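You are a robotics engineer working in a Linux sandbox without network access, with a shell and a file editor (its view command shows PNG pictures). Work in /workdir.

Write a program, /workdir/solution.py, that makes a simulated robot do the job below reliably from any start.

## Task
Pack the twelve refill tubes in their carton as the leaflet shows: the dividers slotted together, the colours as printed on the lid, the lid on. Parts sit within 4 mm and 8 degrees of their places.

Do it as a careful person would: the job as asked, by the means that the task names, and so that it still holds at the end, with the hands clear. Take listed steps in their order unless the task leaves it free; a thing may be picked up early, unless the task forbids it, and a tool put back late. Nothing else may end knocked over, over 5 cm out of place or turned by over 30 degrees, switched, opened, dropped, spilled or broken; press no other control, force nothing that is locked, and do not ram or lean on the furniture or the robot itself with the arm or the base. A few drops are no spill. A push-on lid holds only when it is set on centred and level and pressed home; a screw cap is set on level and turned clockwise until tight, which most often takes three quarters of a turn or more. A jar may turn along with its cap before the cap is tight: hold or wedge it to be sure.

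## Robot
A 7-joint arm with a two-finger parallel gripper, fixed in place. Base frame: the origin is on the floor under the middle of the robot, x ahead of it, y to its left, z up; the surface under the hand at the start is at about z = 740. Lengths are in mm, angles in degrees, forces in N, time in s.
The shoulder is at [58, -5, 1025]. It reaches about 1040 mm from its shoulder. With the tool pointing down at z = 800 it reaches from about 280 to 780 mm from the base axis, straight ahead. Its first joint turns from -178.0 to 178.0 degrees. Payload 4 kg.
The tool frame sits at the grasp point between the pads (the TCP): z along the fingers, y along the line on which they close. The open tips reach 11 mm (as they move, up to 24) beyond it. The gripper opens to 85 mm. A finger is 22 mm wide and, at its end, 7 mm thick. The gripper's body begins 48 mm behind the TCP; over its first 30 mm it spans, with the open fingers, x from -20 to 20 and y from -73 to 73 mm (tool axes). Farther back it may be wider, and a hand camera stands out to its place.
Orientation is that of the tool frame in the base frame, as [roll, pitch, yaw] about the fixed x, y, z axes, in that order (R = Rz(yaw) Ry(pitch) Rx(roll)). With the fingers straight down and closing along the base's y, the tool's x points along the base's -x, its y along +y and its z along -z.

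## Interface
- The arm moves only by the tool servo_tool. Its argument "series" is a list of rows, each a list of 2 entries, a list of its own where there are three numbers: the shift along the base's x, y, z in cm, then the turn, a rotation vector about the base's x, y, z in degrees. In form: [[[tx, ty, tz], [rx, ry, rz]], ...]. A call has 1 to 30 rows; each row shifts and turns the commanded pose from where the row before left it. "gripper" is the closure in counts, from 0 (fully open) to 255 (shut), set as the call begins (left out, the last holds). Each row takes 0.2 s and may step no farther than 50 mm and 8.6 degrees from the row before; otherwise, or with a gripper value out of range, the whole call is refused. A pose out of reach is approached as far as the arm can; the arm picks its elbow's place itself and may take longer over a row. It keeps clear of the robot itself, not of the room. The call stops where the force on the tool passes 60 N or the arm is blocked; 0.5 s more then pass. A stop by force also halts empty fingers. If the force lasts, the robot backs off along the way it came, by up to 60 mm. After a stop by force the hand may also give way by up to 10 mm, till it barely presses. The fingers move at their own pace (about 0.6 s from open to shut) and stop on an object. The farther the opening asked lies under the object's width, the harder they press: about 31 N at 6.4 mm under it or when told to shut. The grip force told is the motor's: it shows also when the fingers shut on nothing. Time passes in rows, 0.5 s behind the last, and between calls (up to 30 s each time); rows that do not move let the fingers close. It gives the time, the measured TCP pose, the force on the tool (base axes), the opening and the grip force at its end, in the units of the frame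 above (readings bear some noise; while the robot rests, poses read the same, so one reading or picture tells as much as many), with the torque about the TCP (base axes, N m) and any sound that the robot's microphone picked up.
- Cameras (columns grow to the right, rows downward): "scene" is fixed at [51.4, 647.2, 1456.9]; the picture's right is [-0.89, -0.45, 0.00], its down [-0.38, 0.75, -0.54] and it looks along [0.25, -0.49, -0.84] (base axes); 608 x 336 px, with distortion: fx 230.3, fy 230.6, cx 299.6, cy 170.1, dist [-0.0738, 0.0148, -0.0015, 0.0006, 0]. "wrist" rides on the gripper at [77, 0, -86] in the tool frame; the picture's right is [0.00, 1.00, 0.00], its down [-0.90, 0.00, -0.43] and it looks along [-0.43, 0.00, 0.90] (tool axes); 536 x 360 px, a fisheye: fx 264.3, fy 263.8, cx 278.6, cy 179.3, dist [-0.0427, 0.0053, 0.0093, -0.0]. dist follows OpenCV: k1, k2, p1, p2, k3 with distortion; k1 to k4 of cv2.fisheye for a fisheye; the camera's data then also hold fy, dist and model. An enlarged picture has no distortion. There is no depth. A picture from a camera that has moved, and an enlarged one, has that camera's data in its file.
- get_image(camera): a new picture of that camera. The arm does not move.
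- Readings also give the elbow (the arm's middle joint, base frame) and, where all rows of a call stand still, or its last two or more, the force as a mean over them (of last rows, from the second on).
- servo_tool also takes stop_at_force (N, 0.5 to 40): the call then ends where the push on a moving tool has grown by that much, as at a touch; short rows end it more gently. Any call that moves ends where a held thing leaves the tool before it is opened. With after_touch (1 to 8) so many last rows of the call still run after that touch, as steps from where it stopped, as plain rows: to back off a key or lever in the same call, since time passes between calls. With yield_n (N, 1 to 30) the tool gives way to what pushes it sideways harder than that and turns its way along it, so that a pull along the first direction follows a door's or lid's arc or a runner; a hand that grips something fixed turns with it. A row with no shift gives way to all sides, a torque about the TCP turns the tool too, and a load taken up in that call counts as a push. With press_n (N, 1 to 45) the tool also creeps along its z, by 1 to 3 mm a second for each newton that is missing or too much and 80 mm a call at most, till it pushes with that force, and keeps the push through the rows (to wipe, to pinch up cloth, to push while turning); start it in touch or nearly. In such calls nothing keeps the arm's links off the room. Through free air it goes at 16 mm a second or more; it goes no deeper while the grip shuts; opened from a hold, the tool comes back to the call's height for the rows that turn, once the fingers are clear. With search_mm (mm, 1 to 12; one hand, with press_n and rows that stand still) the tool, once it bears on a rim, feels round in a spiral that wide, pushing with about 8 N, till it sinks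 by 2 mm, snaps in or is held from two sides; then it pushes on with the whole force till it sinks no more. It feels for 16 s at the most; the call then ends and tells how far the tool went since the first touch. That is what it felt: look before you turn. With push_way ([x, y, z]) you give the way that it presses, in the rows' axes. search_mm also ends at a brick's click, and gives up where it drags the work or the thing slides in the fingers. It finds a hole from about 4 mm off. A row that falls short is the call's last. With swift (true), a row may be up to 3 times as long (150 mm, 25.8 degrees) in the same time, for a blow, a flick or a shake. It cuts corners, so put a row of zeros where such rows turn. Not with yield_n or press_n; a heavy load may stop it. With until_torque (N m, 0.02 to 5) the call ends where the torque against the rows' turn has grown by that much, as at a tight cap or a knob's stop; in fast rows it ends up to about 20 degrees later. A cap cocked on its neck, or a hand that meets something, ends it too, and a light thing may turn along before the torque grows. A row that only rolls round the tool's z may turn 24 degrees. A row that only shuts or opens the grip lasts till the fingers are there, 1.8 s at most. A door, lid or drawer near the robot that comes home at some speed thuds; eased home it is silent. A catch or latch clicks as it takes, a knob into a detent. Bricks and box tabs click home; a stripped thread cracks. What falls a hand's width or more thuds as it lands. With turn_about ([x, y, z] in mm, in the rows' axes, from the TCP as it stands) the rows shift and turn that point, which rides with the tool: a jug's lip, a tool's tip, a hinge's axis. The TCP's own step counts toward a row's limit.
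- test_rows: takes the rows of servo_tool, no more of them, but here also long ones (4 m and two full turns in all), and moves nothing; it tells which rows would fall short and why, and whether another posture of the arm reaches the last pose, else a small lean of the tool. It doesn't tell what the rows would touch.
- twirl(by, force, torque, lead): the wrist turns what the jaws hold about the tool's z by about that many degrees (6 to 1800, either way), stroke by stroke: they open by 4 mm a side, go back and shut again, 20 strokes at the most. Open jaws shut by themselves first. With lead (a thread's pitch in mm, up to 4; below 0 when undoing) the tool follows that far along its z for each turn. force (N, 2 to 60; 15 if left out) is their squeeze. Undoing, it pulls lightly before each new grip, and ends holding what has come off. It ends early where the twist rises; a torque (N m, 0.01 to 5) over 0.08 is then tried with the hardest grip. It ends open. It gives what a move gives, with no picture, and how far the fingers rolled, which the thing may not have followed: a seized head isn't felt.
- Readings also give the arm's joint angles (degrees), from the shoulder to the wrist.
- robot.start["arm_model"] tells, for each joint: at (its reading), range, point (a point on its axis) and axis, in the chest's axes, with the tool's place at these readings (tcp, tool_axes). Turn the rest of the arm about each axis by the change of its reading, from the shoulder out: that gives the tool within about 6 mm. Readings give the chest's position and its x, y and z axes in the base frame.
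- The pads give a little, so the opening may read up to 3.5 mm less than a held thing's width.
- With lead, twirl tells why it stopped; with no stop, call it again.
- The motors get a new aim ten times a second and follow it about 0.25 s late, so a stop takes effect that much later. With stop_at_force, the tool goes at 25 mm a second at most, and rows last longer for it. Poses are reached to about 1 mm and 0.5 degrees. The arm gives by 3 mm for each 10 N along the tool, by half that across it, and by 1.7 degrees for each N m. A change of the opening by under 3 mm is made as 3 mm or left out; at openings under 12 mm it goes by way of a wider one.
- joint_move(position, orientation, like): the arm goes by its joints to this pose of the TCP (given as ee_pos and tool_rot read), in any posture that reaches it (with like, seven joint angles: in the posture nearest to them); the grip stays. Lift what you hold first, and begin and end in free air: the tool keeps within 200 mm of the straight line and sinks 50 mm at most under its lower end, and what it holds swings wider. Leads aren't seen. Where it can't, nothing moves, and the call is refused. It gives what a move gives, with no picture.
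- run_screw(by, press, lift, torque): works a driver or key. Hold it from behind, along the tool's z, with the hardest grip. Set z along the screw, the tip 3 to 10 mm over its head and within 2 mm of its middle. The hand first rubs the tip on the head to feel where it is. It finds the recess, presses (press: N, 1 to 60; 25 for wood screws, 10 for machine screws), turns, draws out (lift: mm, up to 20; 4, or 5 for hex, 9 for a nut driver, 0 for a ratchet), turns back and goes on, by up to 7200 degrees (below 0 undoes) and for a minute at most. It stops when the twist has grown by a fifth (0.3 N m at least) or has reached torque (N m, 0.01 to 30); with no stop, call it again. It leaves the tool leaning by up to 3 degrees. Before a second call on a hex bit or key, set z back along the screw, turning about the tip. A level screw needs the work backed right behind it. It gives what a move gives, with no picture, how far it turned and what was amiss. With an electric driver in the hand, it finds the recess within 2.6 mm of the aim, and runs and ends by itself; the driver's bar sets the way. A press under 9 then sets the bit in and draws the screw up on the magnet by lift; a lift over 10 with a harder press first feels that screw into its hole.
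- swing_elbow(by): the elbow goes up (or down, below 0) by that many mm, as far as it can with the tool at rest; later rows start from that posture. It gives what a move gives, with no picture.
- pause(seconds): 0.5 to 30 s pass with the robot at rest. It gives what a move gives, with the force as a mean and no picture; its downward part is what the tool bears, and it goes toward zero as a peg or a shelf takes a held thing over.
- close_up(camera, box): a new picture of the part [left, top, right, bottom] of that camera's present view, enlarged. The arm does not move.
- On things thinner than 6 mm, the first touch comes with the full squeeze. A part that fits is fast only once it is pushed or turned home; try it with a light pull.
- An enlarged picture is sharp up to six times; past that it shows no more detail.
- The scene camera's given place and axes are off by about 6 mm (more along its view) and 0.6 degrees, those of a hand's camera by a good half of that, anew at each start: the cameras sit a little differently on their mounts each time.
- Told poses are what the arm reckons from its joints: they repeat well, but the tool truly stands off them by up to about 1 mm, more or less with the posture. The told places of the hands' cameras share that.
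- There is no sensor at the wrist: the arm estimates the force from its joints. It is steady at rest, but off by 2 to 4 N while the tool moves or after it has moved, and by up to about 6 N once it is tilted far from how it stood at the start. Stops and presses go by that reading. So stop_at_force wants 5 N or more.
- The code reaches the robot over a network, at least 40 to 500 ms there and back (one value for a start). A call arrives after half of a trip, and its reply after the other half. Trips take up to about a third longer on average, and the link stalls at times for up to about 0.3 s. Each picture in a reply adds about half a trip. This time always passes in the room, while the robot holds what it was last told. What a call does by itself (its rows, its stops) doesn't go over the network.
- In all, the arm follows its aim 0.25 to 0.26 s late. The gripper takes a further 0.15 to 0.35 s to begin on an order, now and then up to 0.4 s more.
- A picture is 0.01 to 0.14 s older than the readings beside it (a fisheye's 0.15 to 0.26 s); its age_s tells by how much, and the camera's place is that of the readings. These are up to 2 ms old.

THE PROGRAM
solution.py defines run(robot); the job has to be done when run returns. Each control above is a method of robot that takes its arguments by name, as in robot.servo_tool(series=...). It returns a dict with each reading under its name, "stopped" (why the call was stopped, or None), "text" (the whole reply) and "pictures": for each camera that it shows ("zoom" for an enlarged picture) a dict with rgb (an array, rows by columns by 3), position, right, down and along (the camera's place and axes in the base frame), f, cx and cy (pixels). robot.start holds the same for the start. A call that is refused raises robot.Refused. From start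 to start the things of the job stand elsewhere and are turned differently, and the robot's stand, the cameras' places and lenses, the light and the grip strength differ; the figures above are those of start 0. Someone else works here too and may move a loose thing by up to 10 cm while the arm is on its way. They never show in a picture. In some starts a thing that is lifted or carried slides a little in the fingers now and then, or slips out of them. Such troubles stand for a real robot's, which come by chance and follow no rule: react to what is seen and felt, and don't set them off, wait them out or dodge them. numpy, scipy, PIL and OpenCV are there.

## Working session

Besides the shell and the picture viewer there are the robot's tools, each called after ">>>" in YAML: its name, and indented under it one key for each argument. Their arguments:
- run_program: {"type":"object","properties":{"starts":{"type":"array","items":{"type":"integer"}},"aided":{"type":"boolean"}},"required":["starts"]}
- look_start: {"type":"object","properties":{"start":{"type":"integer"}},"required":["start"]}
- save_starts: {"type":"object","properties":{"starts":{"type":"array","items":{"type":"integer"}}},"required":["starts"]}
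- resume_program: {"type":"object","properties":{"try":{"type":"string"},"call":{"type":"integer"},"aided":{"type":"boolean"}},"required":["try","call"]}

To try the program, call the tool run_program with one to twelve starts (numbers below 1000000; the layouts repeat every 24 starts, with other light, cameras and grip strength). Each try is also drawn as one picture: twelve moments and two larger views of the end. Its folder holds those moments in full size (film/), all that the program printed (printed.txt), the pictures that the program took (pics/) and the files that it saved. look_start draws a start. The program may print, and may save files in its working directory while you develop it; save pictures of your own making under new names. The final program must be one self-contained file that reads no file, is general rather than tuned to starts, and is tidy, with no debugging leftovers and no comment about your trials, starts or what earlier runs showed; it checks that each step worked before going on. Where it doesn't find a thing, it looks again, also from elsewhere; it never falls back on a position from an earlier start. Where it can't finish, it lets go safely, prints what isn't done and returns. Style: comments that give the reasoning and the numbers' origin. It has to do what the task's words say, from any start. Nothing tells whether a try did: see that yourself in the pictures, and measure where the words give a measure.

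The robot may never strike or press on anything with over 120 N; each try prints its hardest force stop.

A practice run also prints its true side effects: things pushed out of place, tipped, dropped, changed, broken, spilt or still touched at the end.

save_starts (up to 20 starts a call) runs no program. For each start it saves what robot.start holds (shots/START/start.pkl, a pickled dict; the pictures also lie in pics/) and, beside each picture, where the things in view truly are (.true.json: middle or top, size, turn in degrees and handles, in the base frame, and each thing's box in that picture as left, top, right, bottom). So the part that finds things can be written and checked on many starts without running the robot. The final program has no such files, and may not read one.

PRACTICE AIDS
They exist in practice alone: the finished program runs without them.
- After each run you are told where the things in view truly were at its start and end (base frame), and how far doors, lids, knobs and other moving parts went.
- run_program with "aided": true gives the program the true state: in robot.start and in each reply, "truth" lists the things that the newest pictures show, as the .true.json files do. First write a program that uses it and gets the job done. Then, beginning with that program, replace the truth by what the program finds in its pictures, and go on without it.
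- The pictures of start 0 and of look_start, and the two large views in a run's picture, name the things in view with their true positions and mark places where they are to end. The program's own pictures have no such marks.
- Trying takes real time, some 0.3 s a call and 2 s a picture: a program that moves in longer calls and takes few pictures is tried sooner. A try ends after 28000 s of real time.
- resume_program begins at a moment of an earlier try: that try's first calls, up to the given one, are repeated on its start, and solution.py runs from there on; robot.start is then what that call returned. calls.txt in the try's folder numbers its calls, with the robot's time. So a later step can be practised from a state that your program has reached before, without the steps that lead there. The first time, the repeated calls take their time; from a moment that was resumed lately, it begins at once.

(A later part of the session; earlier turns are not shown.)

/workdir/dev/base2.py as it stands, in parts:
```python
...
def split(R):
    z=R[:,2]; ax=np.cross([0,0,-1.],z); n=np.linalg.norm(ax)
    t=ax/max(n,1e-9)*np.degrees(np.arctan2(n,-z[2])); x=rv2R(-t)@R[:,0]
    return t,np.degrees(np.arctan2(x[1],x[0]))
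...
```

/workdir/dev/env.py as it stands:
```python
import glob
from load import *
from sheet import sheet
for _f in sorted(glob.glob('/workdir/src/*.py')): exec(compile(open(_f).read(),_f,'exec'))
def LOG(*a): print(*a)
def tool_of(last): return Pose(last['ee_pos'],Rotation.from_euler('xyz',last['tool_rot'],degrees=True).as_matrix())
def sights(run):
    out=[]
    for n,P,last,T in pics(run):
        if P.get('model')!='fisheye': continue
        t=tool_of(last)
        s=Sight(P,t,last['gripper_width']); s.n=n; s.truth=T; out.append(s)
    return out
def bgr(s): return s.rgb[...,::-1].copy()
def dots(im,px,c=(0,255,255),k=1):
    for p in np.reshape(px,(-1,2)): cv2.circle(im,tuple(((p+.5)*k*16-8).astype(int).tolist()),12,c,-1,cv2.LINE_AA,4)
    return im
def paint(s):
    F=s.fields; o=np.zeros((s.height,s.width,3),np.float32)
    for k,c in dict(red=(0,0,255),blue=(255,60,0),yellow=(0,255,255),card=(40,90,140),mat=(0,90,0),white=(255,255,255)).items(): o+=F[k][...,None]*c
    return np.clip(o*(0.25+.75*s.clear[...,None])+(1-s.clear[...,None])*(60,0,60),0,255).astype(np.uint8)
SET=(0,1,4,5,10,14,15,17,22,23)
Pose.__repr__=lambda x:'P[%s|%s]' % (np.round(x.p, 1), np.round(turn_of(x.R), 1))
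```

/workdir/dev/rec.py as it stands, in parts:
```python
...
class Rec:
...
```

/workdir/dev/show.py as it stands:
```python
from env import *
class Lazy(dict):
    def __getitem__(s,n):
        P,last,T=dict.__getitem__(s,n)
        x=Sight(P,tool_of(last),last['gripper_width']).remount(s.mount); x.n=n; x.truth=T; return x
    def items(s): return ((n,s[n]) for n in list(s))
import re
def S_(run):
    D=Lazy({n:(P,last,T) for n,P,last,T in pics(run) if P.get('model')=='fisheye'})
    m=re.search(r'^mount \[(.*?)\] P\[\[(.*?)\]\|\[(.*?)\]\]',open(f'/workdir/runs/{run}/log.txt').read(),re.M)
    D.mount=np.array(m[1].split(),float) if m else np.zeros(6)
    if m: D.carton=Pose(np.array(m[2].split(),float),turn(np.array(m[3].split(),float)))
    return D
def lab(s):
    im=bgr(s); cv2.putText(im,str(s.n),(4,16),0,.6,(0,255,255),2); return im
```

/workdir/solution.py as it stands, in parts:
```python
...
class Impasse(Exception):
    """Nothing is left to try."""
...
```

```bash
cd /workdir; cat src/f_fit.py src/e_sight.py; grep -n "def tube_outline" -A32 src/g_things.py; cat dev/multi.py; cat dev/build.sh
```

```text
# ---------------------------------------------------------------- coarse search and fine fit

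class Plan:
    """A square of the table seen from straight above, pieced together from sights."""

    def __init__(self, centre, half, step=2.0):
        self.step = step
        ticks = np.arange(-half, half + step, step)
        self.xy = np.stack(np.meshgrid(ticks, ticks), -1) + np.asarray(centre)[:2]

    def pixels(self, sight, z):
        return sight.project(np.dstack([self.xy, np.full(self.xy.shape[:2], z)]))

    def layer(self, sights, z, read, unseen=0.0):
        """The mean over the sights of read(sight, pixels) on the level z; near sights count more."""
        total, weight = np.full(self.xy.shape[:2], 1e-3 * unseen), 1e-3
        for sight in sights:
            pixels = self.pixels(sight, z)
            share = sample(sight.clear, pixels) / (1 + ((self.xy - sight.pose.p[:2]) ** 2).sum(-1) / 250 ** 2) ** 2
            total, weight = total + share * read(sight, pixels), weight + share
        return (total / weight).astype(np.float32)

    def colour(self, sights, z, name, unseen=0.0):
        return self.layer(sights, z, lambda sight, pixels: sample(sight.fields[name], pixels), unseen)

    def cut_edges(self, sights, z):
        """Card's cut edges face the light: brown lines under 10 mm wide, brighter than both sides."""
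        def read(sight, pixels):
            line = cv2.morphologyEx(sample(sight.fields["light"], pixels), cv2.MORPH_TOPHAT, np.ones((5, 5)))
            return ramp(line, 4, 30) * sample(sight.fields["card"], pixels)
        return cv2.GaussianBlur(cv2.dilate(self.layer(sights, z, read), np.ones((3, 3))), (0, 0), 1.0)

    def covers(self, point, margin=25):
        return bool((self.xy[0, 0] + margin < point[:2]).all() and (point[:2] < self.xy[-1, -1] - margin).all())

    def within(self, pose, half_length, half_width):
        local = (self.xy - pose.p[:2]) @ pose.R[:2, :2]
        return (np.abs(local) < (half_length, half_width)).all(-1)

    def mean_under(self, layer, points, yaw):
        """For every place, the layer's mean under the points when they are put there, turned by yaw."""
        cells = np.round(points[:, :2] @ turn((0, 0, yaw))[:2, :2].T / self.step).astype(int)
        half = np.abs(cells).max()
        kernel = np.zeros((2 * half + 1, 2 * half + 1), np.float32)
        np.add.at(kernel, (cells[:, 1] + half, cells[:, 0] + half), 1 / len(points))
        return cv2.filter2D(layer, -1, kernel, borderType=cv2.BORDER_CONSTANT)

    def best(self, score, yaws, z):
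        """The flat pose with the highest score(yaw), and that score."""
        found = []
        for yaw in yaws:
            scores = score(yaw)
            at = np.unravel_index(scores.argmax(), scores.shape)
            found.append((Pose.flat(*self.xy[at], z, yaw), float(scores[at])))
        return max(found, key=lambda f: f[1])


class Edges:
    """Points on a thing's edges, in its own frame: `along` the edge, `out` across it, and the half
    width of a bright line there (0 for a step that falls outward)."""

    def __init__(self, field, points, along, out, half=0.0):
        self.field, self.points = field, np.asarray(points, float)
        self.along, self.out = (np.broadcast_to(np.asarray(v, float), self.points.shape) for v in (along, out))
        self.half = half

    def trace(self, sight, pose, span):
        """Looks `span` pixels to both sides of each visible point. Gives the points that show an edge,
        its pixels and normals, and how many points are visible."""
        at = sight.project(pose(self.points))
        seen = sample(sight.clear, at) > 0.99
        if not seen.any():
            return np.zeros((0, 3)), np.zeros((0, 2)), np.zeros((0, 2)), 0
        points, at = self.points[seen], at[seen]
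        tangent = unit(sight.project(pose(points + self.along[seen])) - at)
        normal = tangent[:, ::-1] * (1, -1)
        scale = ((sight.project(pose(points + self.out[seen])) - at) * normal).sum(1)
        normal *= np.where(scale < 0, -1, 1)[:, None]
        width = self.half * np.abs(scale)[:, None]
        steps = np.arange(-span, span + 0.01, 0.2)

        def read(name, offset):
            middle = at[:, None] + normal[:, None] * (steps + offset)[..., None]
            return sum(sample(sight.fields[name], middle + k * tangent[:, None]) for k in (-0.7, 0.0, 0.7)) / 3

        response = read(self.field, width - 0.7) - read(self.field, width + 0.7)
        if self.half:
            # Against white paper the line's outer side is a step up instead.
            response = np.maximum(response, -response * read("white", width + 2))
            rise = read(self.field, 0.7 - width) - read(self.field, -0.7 - width)
            response = (response + rise - 0.5 * np.abs(response - rise)) / 2
        response = ndimage.gaussian_filter1d(response, 1.5, axis=1)
        peak = np.clip(response.argmax(1), 1, len(steps) - 2)
        before, top, after = (response[np.arange(len(peak)), peak + k] for k in (-1, 0, 1))
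        ok = (top > (6 if self.field == "light" else 0.15)) & (top >= np.maximum(before, after))
        vertex = 0.1 * (after - before) / np.maximum(2 * top - before - after, 1e-6)
        marks = at + normal * (steps[peak] + vertex)[:, None]
        ok[ok] = sample(sight.clear, marks[ok]) > 0.99
        return points[ok], marks[ok], normal[ok], len(points)


# Which of a pose's three shifts and three turns a fit may change.
UPRIGHT, SHIFT, FLAT, LEVEL, FREE = [0, 1], [0, 1, 2], [0, 1, 5], [0, 1, 2, 5], [0, 1, 2, 3, 4, 5]


def six_of(values, free):
    six = np.zeros(6)
    six[free] = values
    return six


def misses(sight, pose, traced, camera=None):
    points, marks, normals, _ = traced
    return ((sight.project(pose(points), camera) - marks) * normals).sum(1)


def softened(errors, scale):
    """Residuals whose squares sum to the Cauchy loss, so that a stray mark counts for little."""
    return scale * np.sign(errors) * np.sqrt(np.log1p((errors / scale) ** 2))


def fit(sights, outline, pose, free=FLAT, spans=(6, 3, 2), fringe=0.0):
    """Moves the pose till the edges that outline(sight, pose) lists lie on those in the pictures, which may all
    be inset by some `fringe` pixels; how far is fitted too. Gives the pose and, for each kind of edge, how many
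    points agree and how many are visible."""
    for span in spans:
        traces = [[(sight, edges.trace(sight, pose, span)) for edges in outline(sight, pose)] for sight in sights]

        def residuals(values):
            moved = pose.moved(six_of(values[1:], free))
            errors = np.concatenate([misses(sight, moved, traced) for row in traces for sight, traced in row])
            # The pull toward the guess keeps it from drifting along edges that do not fix it.
            return np.concatenate([softened(errors - fringe * values[0], span / 4), values[:1], values[1:] / 4])
        values = least_squares(residuals, np.zeros(1 + len(free))).x
        pose, inset = pose.moved(six_of(values[1:], free)), fringe * values[0]
    agree = np.array([[(np.abs(misses(sight, pose, traced) - inset) < 1).sum() for sight, traced in row]
                      for row in traces])
    visible = np.array([[traced[3] for _, traced in row] for row in traces])
    return pose, agree.sum(0), visible.sum(0)


def likeness(sights, part, carton, places, axes):
    """How well the sights agree with each of many poses of a part, 1 at most. Each of its probes is (field,
    points, weight): points that should show that field, or not, if the weight is below 0. A sight counts as
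    much as it shows of the part's face, since edge on it would match any thin line."""
    def placed(points):
        return places[:, None] + points @ axes.transpose(0, 2, 1)

    total, count = 0.0, 0.3
    for sight in sights:
        eyes = (sight.pose.p - places)[:, None] @ axes
        probes, face = part.probes(eyes), part.face_shown(eyes)
        for field, points, weight in probes:
            points = placed(points)
            pixels = sight.project(points)
            shown = sample(sight.clear, pixels) * ~carton.hides(points, sight.pose.p)
            total = total + face * weight * ((2 * sample(sight.fields[field], pixels) - 1) * shown).mean(1)
        count = count + face
    sunk = carton.pose.p[2] - 2 - places[:, 2] - (axes[:, 2] @ part.shape.T).min(1)
    return total / count - np.maximum(sunk, 0) / 40 - np.maximum(carton.fills(placed(probes[0][1])).mean(1) - 0.25, 0)


def jolted(axes, by):
    return Rotation.from_rotvec(np.radians(by)).as_matrix() @ axes


def hunt(sights, part, carton):
    """The likeliest poses of a part that may lie anyhow, best first, and the best one's likeness. They are
    bred from the part's candidates, each a centre and axes."""
    random, middle = np.random.default_rng(0), part.body[0].mean(0)

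    def score(centres, axes):
        return likeness(sights, part, carton, centres - axes @ middle, axes)

    candidates = [candidate for sight in sights for candidate in part.candidates(sight, random)]
    if not candidates:
        return [], 0.0
    centres, axes = map(np.array, zip(*candidates))
    # Each of the best climbs on its own, so that a good guess is not crowded out by a lucky one.
    best = np.argsort(-score(centres, axes))[:120]
    centres, axes = centres[best], axes[best]
    for size in np.geomspace(6, 0.4, 28):
        jolts = random.normal(0, size, (len(centres), 24, 6)) * (np.arange(24) > 0)[:, None]
        centres = (centres[:, None] + jolts[..., :3]).reshape(-1, 3)
        axes = jolted(np.repeat(axes, 24, 0), 1.5 * jolts[..., 3:].reshape(-1, 3))
        scores = score(centres, axes).reshape(-1, 24)
        keep = np.argsort(-scores.max(1))[:max(8, int(0.9 * len(scores)))]
        best = 24 * keep + scores.argmax(1)[keep]
        centres, axes = centres[best], axes[best]
    return [Pose(centre - R @ middle, R) for centre, R in zip(centres, axes)], float(scores.max())



def ramp(x, low, high):
    return np.clip((x - low) / (high - low), 0, 1).astype(np.float32)


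def sample(field, pixels):
    pixels = np.asarray(pixels, np.float32)
    if not pixels.size:
        return np.zeros(pixels.shape[:-1])
    flat = pixels.reshape(-1, pixels.shape[-2], 2)
    return cv2.remap(field, flat, None, cv2.INTER_LINEAR).reshape(pixels.shape[:-1])


class Sight(View):
    """A picture sorted into soft masks of the things' colours, with the green mat as the grey card."""

    def __init__(self, picture, tool=None, opening=None, mat=None):
        super().__init__(picture, tool, opening)
        hue, saturation, value = np.moveaxis(cv2.cvtColor(self.rgb, cv2.COLOR_RGB2HSV), -1, 0)
        green = (hue > 38) & (hue < 100) & (saturation > 28) & (saturation < 160) & (value > 55)
        self.mat = np.median(self.rgb[green], 0) if green.sum() > 2000 else MAT if mat is None else mat
        r, g, b = np.moveaxis((self.rgb * (MAT / self.mat)).astype(np.float32), -1, 0)
        total = r + g + b + 12
        warm, sunny = (r - g) / total, (g - b) / total
        self.fields = {
            "light": r,
            "red": ramp(warm - 1.2 * np.maximum(sunny - 0.03, 0), 0.06, 0.22),
            "blue": ramp(-sunny, 0.04, 0.16),
            "yellow": ramp(sunny - np.maximum(warm - 0.08, 0), 0.12, 0.22),
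            "card": ramp(warm, 0.0, 0.04) * ramp(warm, 0.22, 0.17) * ramp(sunny, 0.02, 0.05) * ramp(sunny, 0.19, 0.15),
            "mat": ramp(warm, -0.02, -0.05) * ramp(sunny, -0.03, 0.0) * ramp(sunny, 0.15, 0.1),
            "white": ramp(np.minimum(np.minimum(r, g), b), 140, 170) * ramp(np.abs(warm) + np.abs(sunny), 0.08, 0.05)}
        # A blurred colour reaches far into a dark ground; weighted by its brightness, it ends at the true edge.
        self.fields.update({"lit " + name: self.fields[name] * np.maximum(r, b) / 100 for name in COLOURS + ("card",)})
        self.fields["hue"] = cv2.blur(g - b, (3, 3)) / np.maximum(cv2.blur(r - b, (3, 3)), 1)
        self.fields["dark"] = ramp(r, 75, 55)
        self.fields["grey"] = ramp(r, 105, 90) * ramp(np.abs(warm) + np.abs(sunny), 0.08, 0.05)
        self.fields["dot"] = np.maximum.reduce([self.fields[name] for name in COLOURS])
        plain = (1 - self.fields["mat"] - self.fields["dot"]).clip(0)
        self.fields["base"] = plain * ramp(np.minimum(np.minimum(r, g), b), 90, 130)
        self.clear = np.ones((self.height, self.width), np.float32)
        if tool is not None:
            # The fisheye's picture is a disc, black from 1.07 focal lengths out.
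            rows, columns = np.indices(self.clear.shape)
            self.clear[np.hypot(columns - self.centre[0], rows - self.centre[1]) > 1.07 * self.focal[0]] = 0
            for low, high in hand_boxes(opening)[:9]:
                self.hide(tool(box_corners(low - 1.5, high + 1.5)))

    def hide(self, points):
        """Leaves out the part of the picture that a convex thing covers; its edges bend in a fisheye."""
        share = np.linspace(0, 1, 7)[:, None, None, None]
        pixels = self.project(points[:, None] * share + points * (1 - share)).reshape(-1, 2)
        cv2.fillConvexPoly(self.clear, cv2.convexHull(pixels.round().astype(np.int32)), 0)

    def without(self, solids):
        """A copy in which these convex things are left out."""
        sight = copy(self)
        sight.clear = self.clear.copy()
        for corners in solids:
            sight.hide(corners)
        return sight

    def sees(self, points):
        return sample(self.clear, self.project(np.atleast_2d(points))) > 0.99
164:def tube_outline(colour, sight, pose):
165-    """The coloured silhouette: the outer arcs of the cap's top and the label's foot, and the two sides."""
166-    eye, out, top = pose.local(sight.pose.p), ring(1, 36), TUBE_HEIGHT / 2
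167-    edges = []
168-    for radius, z, end in ((TUBE_RADIUS, top - 0.5, 1), (BODY_RADIUS, LABEL - top, -1)):
169-        arc = out[(out @ eye > radius) != (end * (eye[2] - z) > 0)]
170-        edges.append(Edges("lit " + colour, radius * arc + UP * z, np.cross(UP, arc), arc))
171-    away = np.hypot(*eye[:2])
172-    side = np.degrees(np.arccos(min(TUBE_RADIUS / away, 1)))
173-    levels = [(TUBE_RADIUS, z) for z in (26, 22, 18)] + [(BODY_RADIUS, z) for z in (2, -4, -10, -16)]
174-    spots = [(r * heading(bearing(eye) + s * side), z) for s in (-1, 1) for r, z in levels if away > 40]
175-    points = np.array([p + UP * z for p, z in spots]).reshape(-1, 3)
176-    return edges + [Edges("lit " + colour, points, UP, unit(points * (1, 1, 0)))]
177-
178-
179-def search_tubes(sights, plan, table, colour):
180-    """Places where a standing tube's colour fills its section at every height, best first."""
181-    disc = np.vstack([ring(r, 12) for r in (5, 9, 13)])
182-    levels = [plan.mean_under(plan.colour(sights, table + z, colour), disc, 0) for z in (12, 35, TUBE_HEIGHT)]
183-    score = np.minimum.reduce(levels) + 0.2 * levels[-1]
184-    peaks = np.argwhere((score == ndimage.maximum_filter(score, int(28 / plan.step))) & (score > 0.7))
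185-    return [Pose((*plan.xy[i, j], table + TUBE_HEIGHT / 2)) for i, j in sorted(peaks, key=lambda at: -score[tuple(at)])]
186-
187-
188-def search_leaflet(sights, plan, table, facing):
189-    """The foot of the white sheet: x along it, y away from the robot."""
190-    white = plan.colour(sights, table, "white")
191-    half = LEAFLET[0]
192-    paper, before = sheet_of(half, 6) + (0, 12, 0), sheet_of(half, 6) - (0, 12, 0)
193-    beside = np.vstack([sheet_of(12, 6) + (s * (half + 20), 6, 0) for s in (-1, 1)])
194-    return plan.best(lambda yaw: plan.mean_under(white, paper, yaw) - plan.mean_under(white, before, yaw)
195-                     - 0.5 * plan.mean_under(white, beside, yaw), facing - 90 + np.arange(-70, 70, 2.0), table)
# multi.py RUN:CALL ...: one solution.py that can go on from any of these moments (CALL = a picture call; resume at the move before it)
from load import *
import sys,os
os.system('sh /workdir/dev/build.sh'); T=[]
for a in sys.argv[1:]:
    run,n=a.split(':'); C=calls(run)
    n=min(m for m,name,_,r in C if m>=int(n) and 'state' in r and name=='get_image')
    S=[r for m,_,_,r in C if m==n][0]['state']; st=C[0][3]
    m,last=[(m,r) for m,_,_,r in C if m<=n and 'ee_pos' in r][-1]
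    T.append((list(last['ee_pos']),{k:st[k] for k in ('arm_model','chest position','chest axes')},S)); print(run,m)
open('/workdir/solution.py','a').write(f'''
_T={T!r}
_S=[]
_rec=Rec.__init__
def _r(s,robot):
    _rec(s,robot); t=min(_T,key=lambda t:np.linalg.norm(np.subtract(t[0],robot.start['ee_pos']))); _S.append(t[2]); s.start=dict(t[1],**robot.start)
Rec.__init__=_r
def _survey(k): _restore(k,_S[0])
Packer.survey=_survey
''')
open('/workdir/solution.py','a').write('''
_install = Packer.install
def _inst(k, parts, place):
    if parts and not isinstance(parts[0], Divider): raise Impasse('dividers done')
    _install(k, parts, place)
Packer.install = _inst
''' if os.environ.get('DIV') else '')
open('/workdir/solution.py','a').write('''
_ga = Rec.__getattr__
def _lim(s, name):
    if s.n > %d and name == 'get_image': raise Impasse('LIMIT')
    return _ga(s, name)
Rec.__getattr__ = _lim
''' % int(os.environ.get('LIM', 400)))
cd /workdir && cat src/*.py dev/rec.py > solution.py && python3 -m py_compile solution.py && echo built
```

```bash
cd /workdir; awk '$1>=150 && $1<=260' runs/077_start1040/calls.txt | awk '{printf "%s:%s:%s ", $1,$2,substr($4,1,3)} END {print ""}'; ls runs/077_start1040/pics | sed -n 120,200p | grep png | tr '\n' ' '; cat dev/ends.py; cat runs/077_start1040/pics/$(ls runs/077_start1040/pics | grep json | tail -1)
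```

```text
150:305.7:get 151:307.3:ser 152:308.9:ser 153:309.2:get 154:311.3:ser 155:313.5:ser 156:313.8:get 157:315.2:ser 158:319.6:ser 159:319.9:get 160:322.0:ser 161:324.8:ser 162:327.6:ser 163:327.8:get 164:329.3:ser 165:334.7:ser 166:334.9:get 167:336.5:ser 168:338.2:ser 169:338.5:get 170:340.7:ser 171:344.5:ser 172:344.8:get 173:346.2:ser 174:350.8:ser 175:351.1:get 176:352.7:ser 177:355.4:ser 178:359.6:ser 179:360.0:get 180:361.4:ser 181:366.2:ser 182:366.4:get 183:368.5:ser 184:370.1:ser 185:370.4:get 186:372.4:ser 187:376.4:ser 188:376.8:get 189:378.1:ser 190:383.0:ser 191:383.3:get 192:385.3:ser 193:388.4:ser 194:391.6:ser 195:391.9:get 196:398.3:ser 197:398.6:get 198:402.7:ser 199:403.0:get 200:407.2:ser 201:407.5:get 202:414.6:ser 203:414.9:get 204:419.0:ser 205:419.3:get 206:423.4:ser 207:423.8:get 208:429.7:ser 209:430.0:get 210:432.1:ser 211:432.4:get 212:438.1:ser 213:438.3:get 214:442.5:ser 215:442.8:get 216:447.0:ser 217:447.3:get 218:453.4:ser 219:453.7:get 220:459.2:ser 221:459.5:get 222:463.6:ser 223:463.8:get 224:468.0:ser 225:468.3:get 226:474.4:ser 227:474.7:get 228:480.3:ser 229:480.6:get 230:484.7:ser 231:485.0:get 232:489.1:ser 233:489.5:get 234:494.8:ser 235:495.2:get 236:497.4:ser 237:500.7:ser 238:501.0:get 239:504.4:ser 240:504.7:get 241:511.1:ser 242:511.4:get 243:515.5:ser 244:515.8:get 245:520.1:ser 246:522.3:swi 247:522.5:get 248:529.7:ser 249:530.0:get 250:534.1:ser 251:534.4:get 252:538.5:ser 253:538.8:get 254:544.7:ser 255:544.9:get 256:547.1:ser 257:547.4:get 258:553.1:ser 259:553.3:get 260:557.7:ser 
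147_wrist.png 150_wrist.png 154_wrist.png 160_wrist.png 163_wrist.png 166_wrist.png 170_wrist.png 173_wrist.png 178_wrist.png 181_wrist.png 184_wrist.png 187_wrist.png 191_wrist.png 195_wrist.png 199_wrist.png 202_wrist.png 205_wrist.png 208_wrist.png 213_wrist.png 216_wrist.png 219_wrist.png 223_wrist.png 226_wrist.png 230_wrist.png 233_wrist.png 235_wrist.png 237_wrist.png 239_wrist.png 241_wrist.png 244_wrist.png 246_wrist.png 248_wrist.png 250_wrist.png 253_wrist.png 255_wrist.png 257_wrist.png 259_wrist.png 261_wrist.png 264_wrist.png 266_wrist.png 268_wrist.png # ends.py RUN:CALL ...: the wrist pictures at or just before these calls
from show import *
ims=[]
for a in sys.argv[1:]:
    r,ns=a.split(':'); D=S_(r)
    for n in ns.split(','): ims.append(lab(D[max(m for m in D if m<=int(n))]))
sheet(ims,cols=3 if len(ims)!=4 else 2)
{"position": [509.5, 303.8, 1035.1], "right": [0.5594, -0.8289, 0.0034], "down": [-0.8254, -0.5568, 0.0932], "along": [-0.0754, -0.055, -0.9956], "f": 264.3, "cx": 278.6, "cy": 179.3, "fy": 263.8, "dist": [-0.0427, 0.0053, 0.0093, -0.0], "model": "fisheye", "age_s": 0.169}
```

```bash
cd /workdir; cat > dev/sheet.py <<'E'
# sheet.py RUN cols n1 n2 ...: the program's pictures by their running index in pics/
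import sys,glob,os
from PIL import Image,ImageDraw
run,cols=sys.argv[1],int(sys.argv[2]); F=sorted(glob.glob(f'/workdir/runs/{run}/pics/*_wrist.png'))
N={int(os.path.basename(f).split('_')[0]):f for f in F}
ims=[]
for a in sys.argv[3:]:
    n=min(m for m in N if m>=int(a)); im=Image.open(N[n]).convert('RGB'); ImageDraw.Draw(im).text((5,5),str(n),fill=(255,0,255)); ims.append(im)
W,H=ims[0].size; S=Image.new('RGB',(W*cols,H*((len(ims)+cols-1)//cols)))
for i,im in enumerate(ims): S.paste(im,(W*(i%cols),H*(i//cols)))
S.save('/workdir/tmp/a.png')
E
ls runs/077_start1040/pics | grep png | tr '\n' ' ' | cut -c1-2400 | sed 's/_wrist.png//g'; grep -c get_image runs/077_start1040/calls.txt; python3 dev/sheet.py 077_start1040 3 226 230 233 235 237 239 241 244 246
```

```text
000_scene.png 000 003 005 008 010 013 015 018 020 023 025 029 033 039 043 046 050 054 059 063 066 070 074 079 083 086 090 093 098 1001 1003 1005 1007 1009 1011 1013 1015 1017 1020 1022 1024 1026 1028 102 1030 1032 1034 105 108 112 117 121 124 127 132 137 139 144 147 150 154 160 163 166 170 173 178 181 184 187 191 195 199 202 205 208 213 216 219 223 226 230 233 235 237 239 241 244 246 248 250 253 255 257 259 261 264 266 268 270 272 275 278 280 282 284 288 290 292 294 296 298 301 303 305 307 309 311 314 316 318 320 322 324 327 329 331 333 335 337 339 343 345 347 349 351 353 355 358 360 362 364 366 368 370 372 375 377 379 381 384 386 388 390 393 395 397 399 401 403 405 407 409 412 414 416 418 420 422 424
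441
```

View /workdir/tmp/a.png

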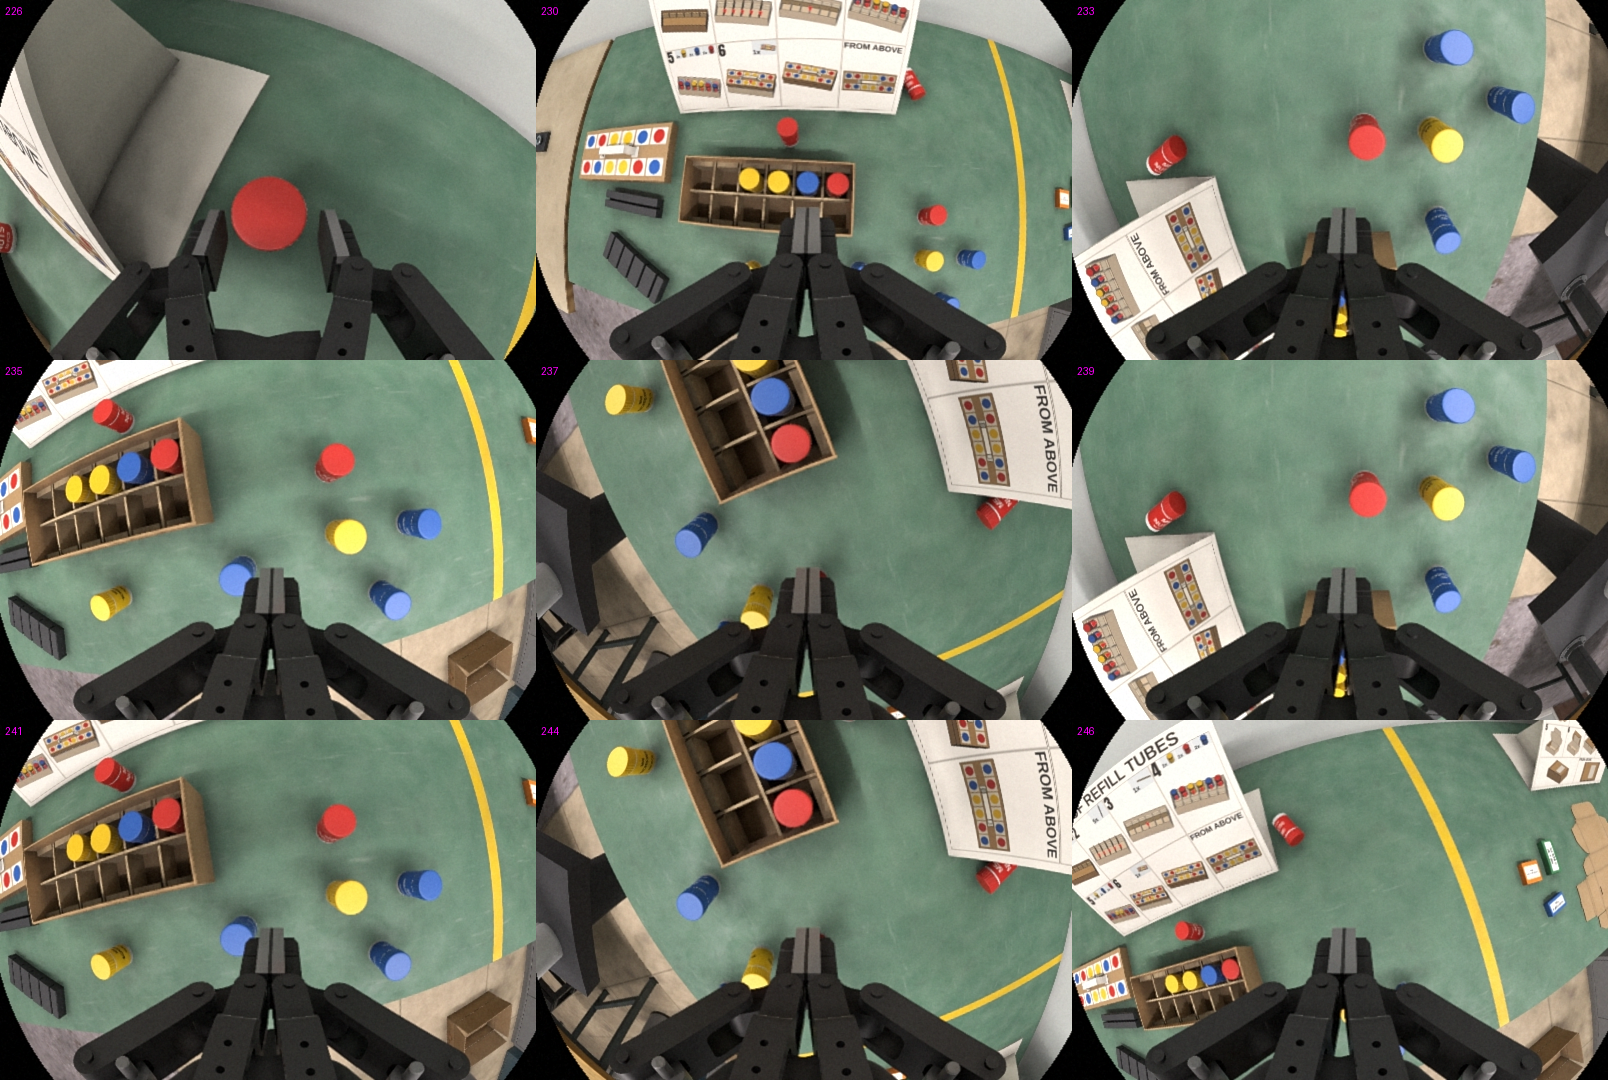

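```bash
cd /workdir; python3 dev/sheet.py 077_start1040 3 248 250 253 255 257 259 261 264 266 268 270 272 275 278 280 && python3 - <<'E'
from PIL import Image
im=Image.open('/workdir/tmp/a.png'); im.resize((im.width*3//4,im.height*3//4)).save('/workdir/tmp/a.png')
E
cat dev/rec.py
```

```text
# ======== development only
import pickle as _pk, time as _tm
_f = open('log.txt', 'w')
def LOG(*a):
    with np.printoptions(precision=2, suppress=True, linewidth=200):
        _f.write(' '.join(('%.2f' % x if isinstance(x, float) and abs(x) < 1 else '%.1f' % x if isinstance(x, float) else 'P[%s|%s]' % (np.round(x.p, 1), np.round(turn_of(x.R), 1)) if isinstance(x, Pose) else str(x)) for x in a) + '\n'); _f.flush()
_P = []
_init = Packer.__init__
def _new(s, robot): _init(s, robot); _P.append(s)
Packer.__init__ = _new
def _things(b): return b.parts + [b.carton, b.leaflet, *b.racks]
def _pp(p): return p and (p.p.tolist(), p.R.tolist())
def _state():
    if not _P: return None
    k = _P[0]; b = k.bench
    return dict(things=[(_pp(t.pose), bool(t.known), bool(t.packed), bool(t.lost), t.places.index(t.place) if getattr(t, 'place', None) else None) for t in _things(b)],
                colours=b.lid.colours, home=_pp(b.lid.home), table=float(b.table), bare=b.bare is not None and b.bare.tolist(), brink=b.brink is not None and b.brink.tolist(), slots=[d.slot for d in b.dividers], mount=k.mount.tolist(), mat=k.mat is not None and k.mat.tolist(),
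                held=b.held and _things(b).index(b.held), grip=b.grip and (_pp(b.grip), b.grip.width, b.grip.spread, b.grip.release))
def _restore(k, S):
    b = k.bench; P = lambda p: p and Pose(*p)
    for t, (pose, t.known, t.packed, t.lost, place) in zip(_things(b), S['things']):
        t.pose = P(pose)
        if place is not None: t.place = t.places[place]
    b.lid.colours, b.lid.home, b.table, b.bare = S['colours'], P(S['home']), S['table'], np.array(S['bare'])
    b.brink = np.array(S.get('brink') or [[[-2e3,-2e3]],[[2e3,-2e3]],[[2e3,2e3]],[[-2e3,2e3]]], np.float32)
    if b.brink.ndim == 3: b.brink = ConvexHull(b.brink[:, 0]).equations
    for d, slot in zip(b.dividers, S.get('slots', [])): d.slot = slot
    k.mount, k.mat = np.array(S['mount']), np.array(S['mat'])
    if S['held'] is not None: b.held, b.grip = _things(b)[S["held"]], Grip(P(S['grip'][0]), *S['grip'][1:])
    LOG('mount', k.mount, b.carton.pose)
class Rec:
    def __init__(s, robot):
        s._r = robot; s.start = robot.start; s.Refused = robot.Refused; s.n = 0; s.last = robot.start
        s.f = open('calls.pkl', 'wb'); _pk.dump((0, 'start', {}, dict(robot.start)), s.f); s.f.flush()
    def __getattr__(s, name):
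        def call(**kw):
            s.n += 1
            r = getattr(s._r, name)(**kw)
            _pk.dump((s.n, name, kw, dict(r, state=_state())), s.f); s.f.flush()
            if 'ee_pos' in r:
                extra = [l for l in r['text'].split('\n') if not l.startswith(('time_s', 'ee_pos', 'tool_rot', 'contact_f', 'ft_t', 'gripper_', 'joint', 'elbow', 'chest', 'mean force'))]
                LOG('  #%d' % s.n, name[:5], len(kw.get('series', [])), ' '.join('%s=%s' % (k[:4], v) for k, v in kw.items() if k != 'series'), 't%.0f' % r['time_s'], *r['ee_pos'], '|', *[int(x) for x in r['tool_rot']], 'F', *[int(x) for x in r['contact_force']], 'w', r['gripper_width'], 'g%d' % r['gripper_force'], 'q', *[int(q) for q in r['joint angles']], ' | '.join(e[:110] for e in extra))
            else:
                LOG('  #%d' % s.n, name, kw.get('camera', ''))
            return r
        return call
_run = run
def run(robot):
    import builtins, traceback
    def _p(*a): LOG('PRINT', *a); builtins.print(*a)
    globals()['print'] = _p
    t = _tm.time()
    try: _run(Rec(robot))
    except Exception: LOG(traceback.format_exc()); raise
    finally: LOG('real', _tm.time() - t, 'cpu', _tm.process_time())
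```

View /workdir/tmp/a.png

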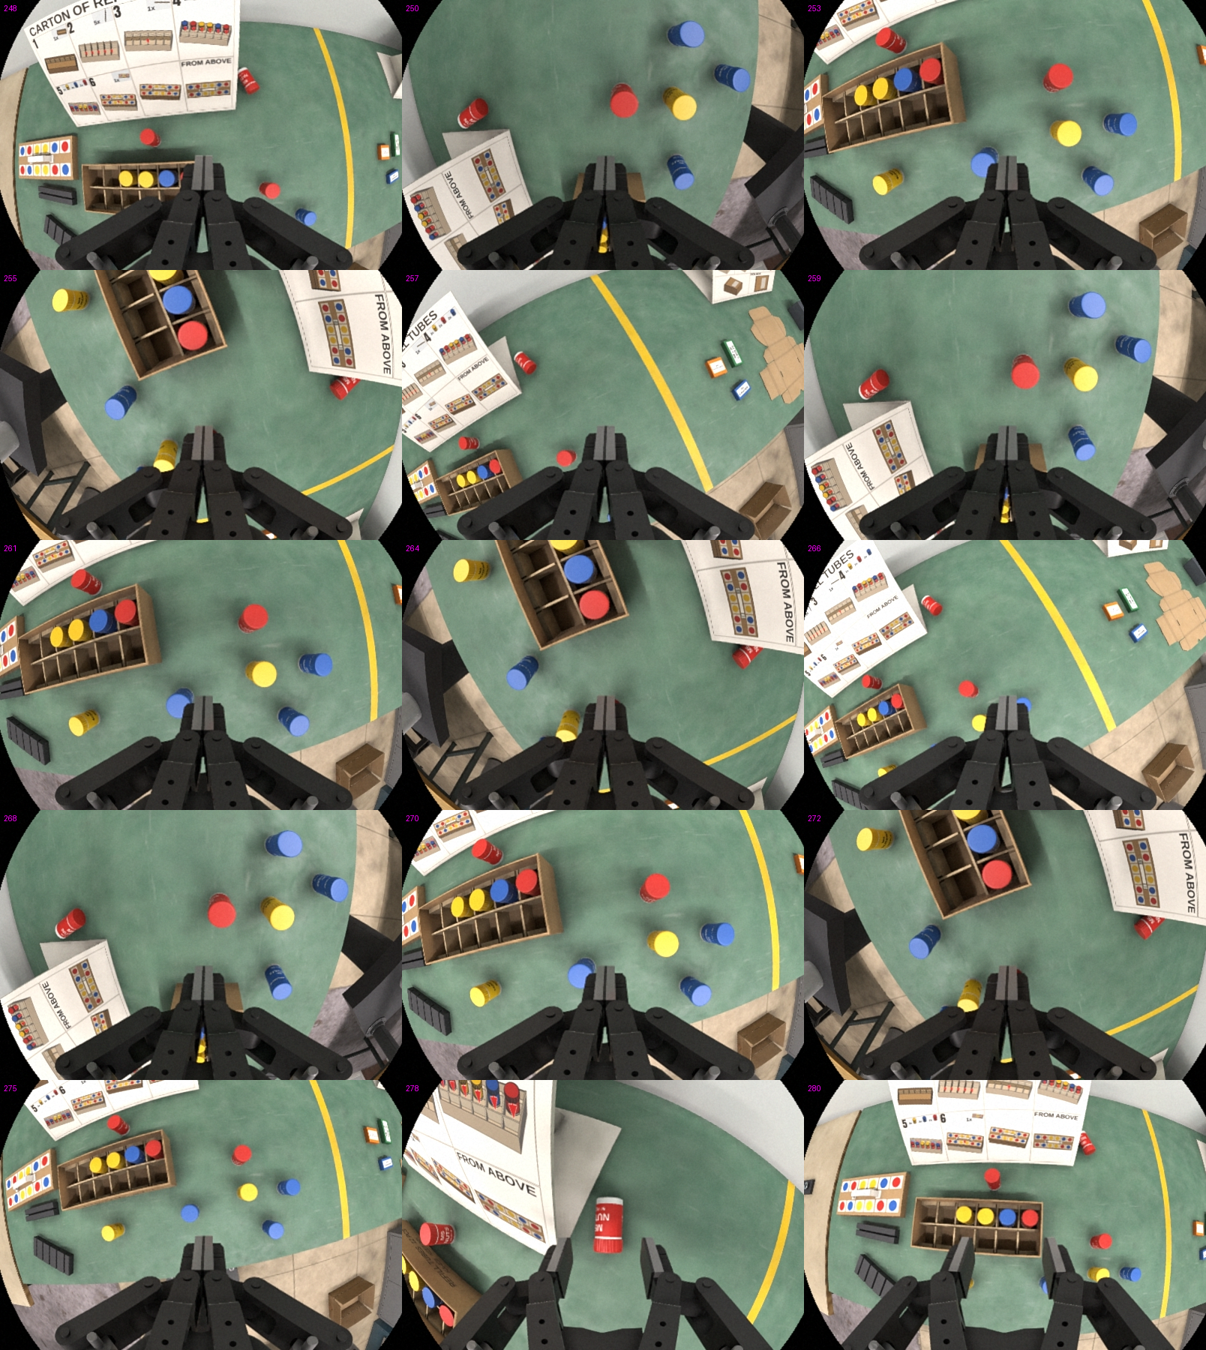

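```bash
cd /workdir; sh dev/build.sh; cat >> solution.py <<'E'
_ga = Rec.__getattr__
def _lim(s, name):
    if s.n > 330 and name == 'get_image': raise Impasse('LIMIT')
    return _ga(s, name)
Rec.__getattr__ = _lim
E
cat dev/load.py; cat dev/show.py; ls dev
```

```text
built
import pickle,numpy as np,cv2,sys,os
np.set_printoptions(precision=2,suppress=True,linewidth=200)
def calls(run):
    out=[]
    with open(f'/workdir/runs/{run}/calls.pkl','rb') as f:
        while True:
            try: out.append(pickle.load(f))
            except EOFError: break
    return out
def pics(run):
    """(call number, picture, last reading, truth)"""
    out=[];last=None
    for n,name,kw,r in calls(run):
        if 'ee_pos' in r: last=r
        if n>0:
            for c,P in (r.get('pictures') or {}).items(): out.append((n,P,last,r.get('truth')))
    return out
from env import *
class Lazy(dict):
    def __getitem__(s,n):
        P,last,T=dict.__getitem__(s,n)
        x=Sight(P,tool_of(last),last['gripper_width']).remount(s.mount); x.n=n; x.truth=T; return x
    def items(s): return ((n,s[n]) for n in list(s))
import re
def S_(run):
    D=Lazy({n:(P,last,T) for n,P,last,T in pics(run) if P.get('model')=='fisheye'})
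    m=re.search(r'^mount \[(.*?)\] P\[\[(.*?)\]\|\[(.*?)\]\]',open(f'/workdir/runs/{run}/log.txt').read(),re.M)
    D.mount=np.array(m[1].split(),float) if m else np.zeros(6)
    if m: D.carton=Pose(np.array(m[2].split(),float),turn(np.array(m[3].split(),float)))
    return D
def lab(s):
    im=bgr(s); cv2.putText(im,str(s.n),(4,16),0,.6,(0,255,255),2); return im
base0.py
base1.py
base2.py
build.sh
calib0.py
cam0.py
clean.py
drop.py
drop1.py
drop2.py
e1.py
e2.py
e3.py
e4.py
e5.py
ed.py
ends.py
env.py
final.py
final_1.py
final_2.py
final_3.py
h1.sh
h2.sh
lidput.py
load.py
meas.py
meas2.py
meas3.py
mont.py
multi.py
orth.py
rec.py
resume.py
sheet.py
show.py
show2.py
slide.py
slips.py
st.sh
story.py
story.sh
survey_run.py
t1.py
t10.py
t11.py
t12.py
t13.py
t2.py
t20.py
t21.py
t22.py
t3.py
t4.py
t40.py
t41.py
t42.py
t5.py
t50.py
t51.py
t52.py
t53.py
t54.py
t55.py
t56.py
t57.py
t58.py
t6.py
t60.py
t61.py
t62.py
t63.py
t64.py
t65.py
t66.py
t67.py
t7.py
t70.py
t71.py
t72.py
t73.py
t74.py
t75.py
t76.py
t77.py
t78.py
t79.py
t8.py
t80.py
t81.py
t82.py
t9.py
tr.py
verify.py
x_flat.py
```

>>> run_program:
  starts: [1040,1034]
  aided: true

```text
start 1040: the program ran to its end; ended at 669 s after 332 calls; force stops 0; side effects: tc tube7 is still touched; picture: runs/078_start1040/film.png
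truly, at the start (base frame, mm): tube carton middle [406.0, 492.0, 775.0], turned -45.0 degrees; short divider middle [80.0, 635.0, 770.0], turned 19.0 degrees; short divider middle [91.0, 605.0, 770.0], turned 19.0 degrees; short divider middle [102.0, 575.0, 770.0], turned 19.0 degrees; short divider middle [112.0, 545.0, 770.0], turned 19.0 degrees; short divider middle [123.0, 515.0, 770.0], turned 19.0 degrees; long divider middle [184.0, 671.0, 770.0], turned -47.0 degrees; red refill tube middle [505.0, 546.0, 770.0], turned 155.0 degrees; blue refill tube middle [504.0, 147.0, 770.0], turned 178.0 degrees; yellow refill tube middle [307.0, 419.0, 770.0], turned -172.0 degrees; yellow refill tube middle [601.0, 75.0, 770.0], turned -77.0 degrees; red refill tube middle [259.0, 377.0, 770.0], turned 58.0 degrees; blue refill tube middle [679.0, 284.0, 770.0], turned 156.0 degrees; blue refill tube middle [438.0, 301.0, 770.0], turned -49.0 degrees; red refill tube middle [586.0, 284.0, 770.0], turned 18.0 degrees; yellow refill tube middle [532.0, 234.0, 770.0], turned 8.0 degrees
truly, at the end (base frame, mm): tube carton middle [407.0, 493.0, 775.0], turned -45.0 degrees; short divider middle [346.0, 556.0, 763.0], turned 45.0 degrees; short divider middle [377.0, 525.0, 763.0], turned 45.0 degrees; short divider middle [408.0, 493.0, 763.0], turned 45.0 degrees; short divider middle [439.0, 462.0, 763.0], turned 45.0 degrees; short divider middle [470.0, 431.0, 763.0], turned 45.0 degrees; long divider middle [409.0, 493.0, 763.0], turned -45.0 degrees; red refill tube middle [438.0, 430.0, 773.0], turned 9.0 degrees; blue refill tube middle [346.0, 587.0, 773.0], turned -83.0 degrees; yellow refill tube middle [375.0, 493.0, 773.0], turned -176.0 degrees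; yellow refill tube middle [407.0, 525.0, 773.0], turned -71.0 degrees; red refill tube middle [501.0, 430.0, 773.0], turned 132.0 degrees; blue refill tube middle [469.0, 462.0, 773.0], turned 86.0 degrees; blue refill tube middle [469.0, 399.0, 773.0], turned 27.0 degrees; red refill tube middle [563.0, 311.0, 872.0], turned 19.0 degrees; yellow refill tube middle [408.0, 460.0, 773.0], turned 18.0 degrees
Again: the short divider slipped out of the fingers
Again: the blue tube was not between the fingers
Stopped (Impasse): LIMIT
Stopped (Impasse): LIMIT
Not packed: red tube, lid

start 1034: the program ran to its end; ended at 669 s after 334 calls; force stops 0; side effects: none; picture: runs/078_start1034/film.png
truly, at the start (base frame, mm): tube carton middle [337.0, 457.0, 775.0], turned -153.0 degrees; short divider middle [38.0, 594.0, 770.0], turned 62.0 degrees; short divider middle [66.0, 579.0, 770.0], turned 62.0 degrees; short divider middle [94.0, 564.0, 770.0], turned 62.0 degrees; short divider middle [123.0, 549.0, 770.0], turned 62.0 degrees; short divider middle [151.0, 534.0, 770.0], turned 62.0 degrees; long divider middle [167.0, 666.0, 770.0], turned -61.0 degrees; red refill tube middle [540.0, 82.0, 770.0], turned -49.0 degrees; blue refill tube middle [642.0, 224.0, 770.0], turned 83.0 degrees; yellow refill tube middle [601.0, 10.0, 770.0], turned 14.0 degrees; yellow refill tube middle [616.0, 300.0, 770.0], turned -100.0 degrees; red refill tube middle [559.0, 151.0, 770.0], turned 19.0 degrees; blue refill tube middle [652.0, 374.0, 770.0], turned -129.0 degrees; blue refill tube middle [434.0, 294.0, 770.0], turned -87.0 degrees; red refill tube middle [373.0, 254.0, 770.0], turned -25.0 degrees; yellow refill tube middle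 [714.0, 303.0, 770.0], turned -60.0 degrees
truly, at the end (base frame, mm): tube carton middle [337.0, 459.0, 775.0], turned -152.0 degrees; short divider middle [414.0, 501.0, 763.0], turned 118.0 degrees; short divider middle [375.0, 480.0, 763.0], turned 118.0 degrees; short divider middle [337.0, 459.0, 763.0], turned 118.0 degrees; short divider middle [298.0, 439.0, 763.0], turned 118.0 degrees; short divider middle [259.0, 418.0, 763.0], turned 118.0 degrees; long divider middle [337.0, 460.0, 763.0], turned -152.0 degrees; red refill tube middle [250.0, 388.0, 773.0], turned -17.0 degrees; blue refill tube middle [289.0, 409.0, 773.0], turned -179.0 degrees; yellow refill tube middle [367.0, 449.0, 773.0], turned 97.0 degrees; yellow refill tube middle [329.0, 430.0, 773.0], turned -48.0 degrees; red refill tube middle [405.0, 471.0, 773.0], turned 107.0 degrees; blue refill tube middle [385.0, 510.0, 773.0], turned -8.0 degrees; blue refill tube middle [230.0, 427.0, 773.0], turned -89.0 degrees; red refill tube middle [424.0, 531.0, 773.0], turned -25.0 degrees; yellow refill tube middle [307.0, 469.0, 773.0], turned 47.0 degrees
Stopped (Impasse): LIMIT
Not packed: lid
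```

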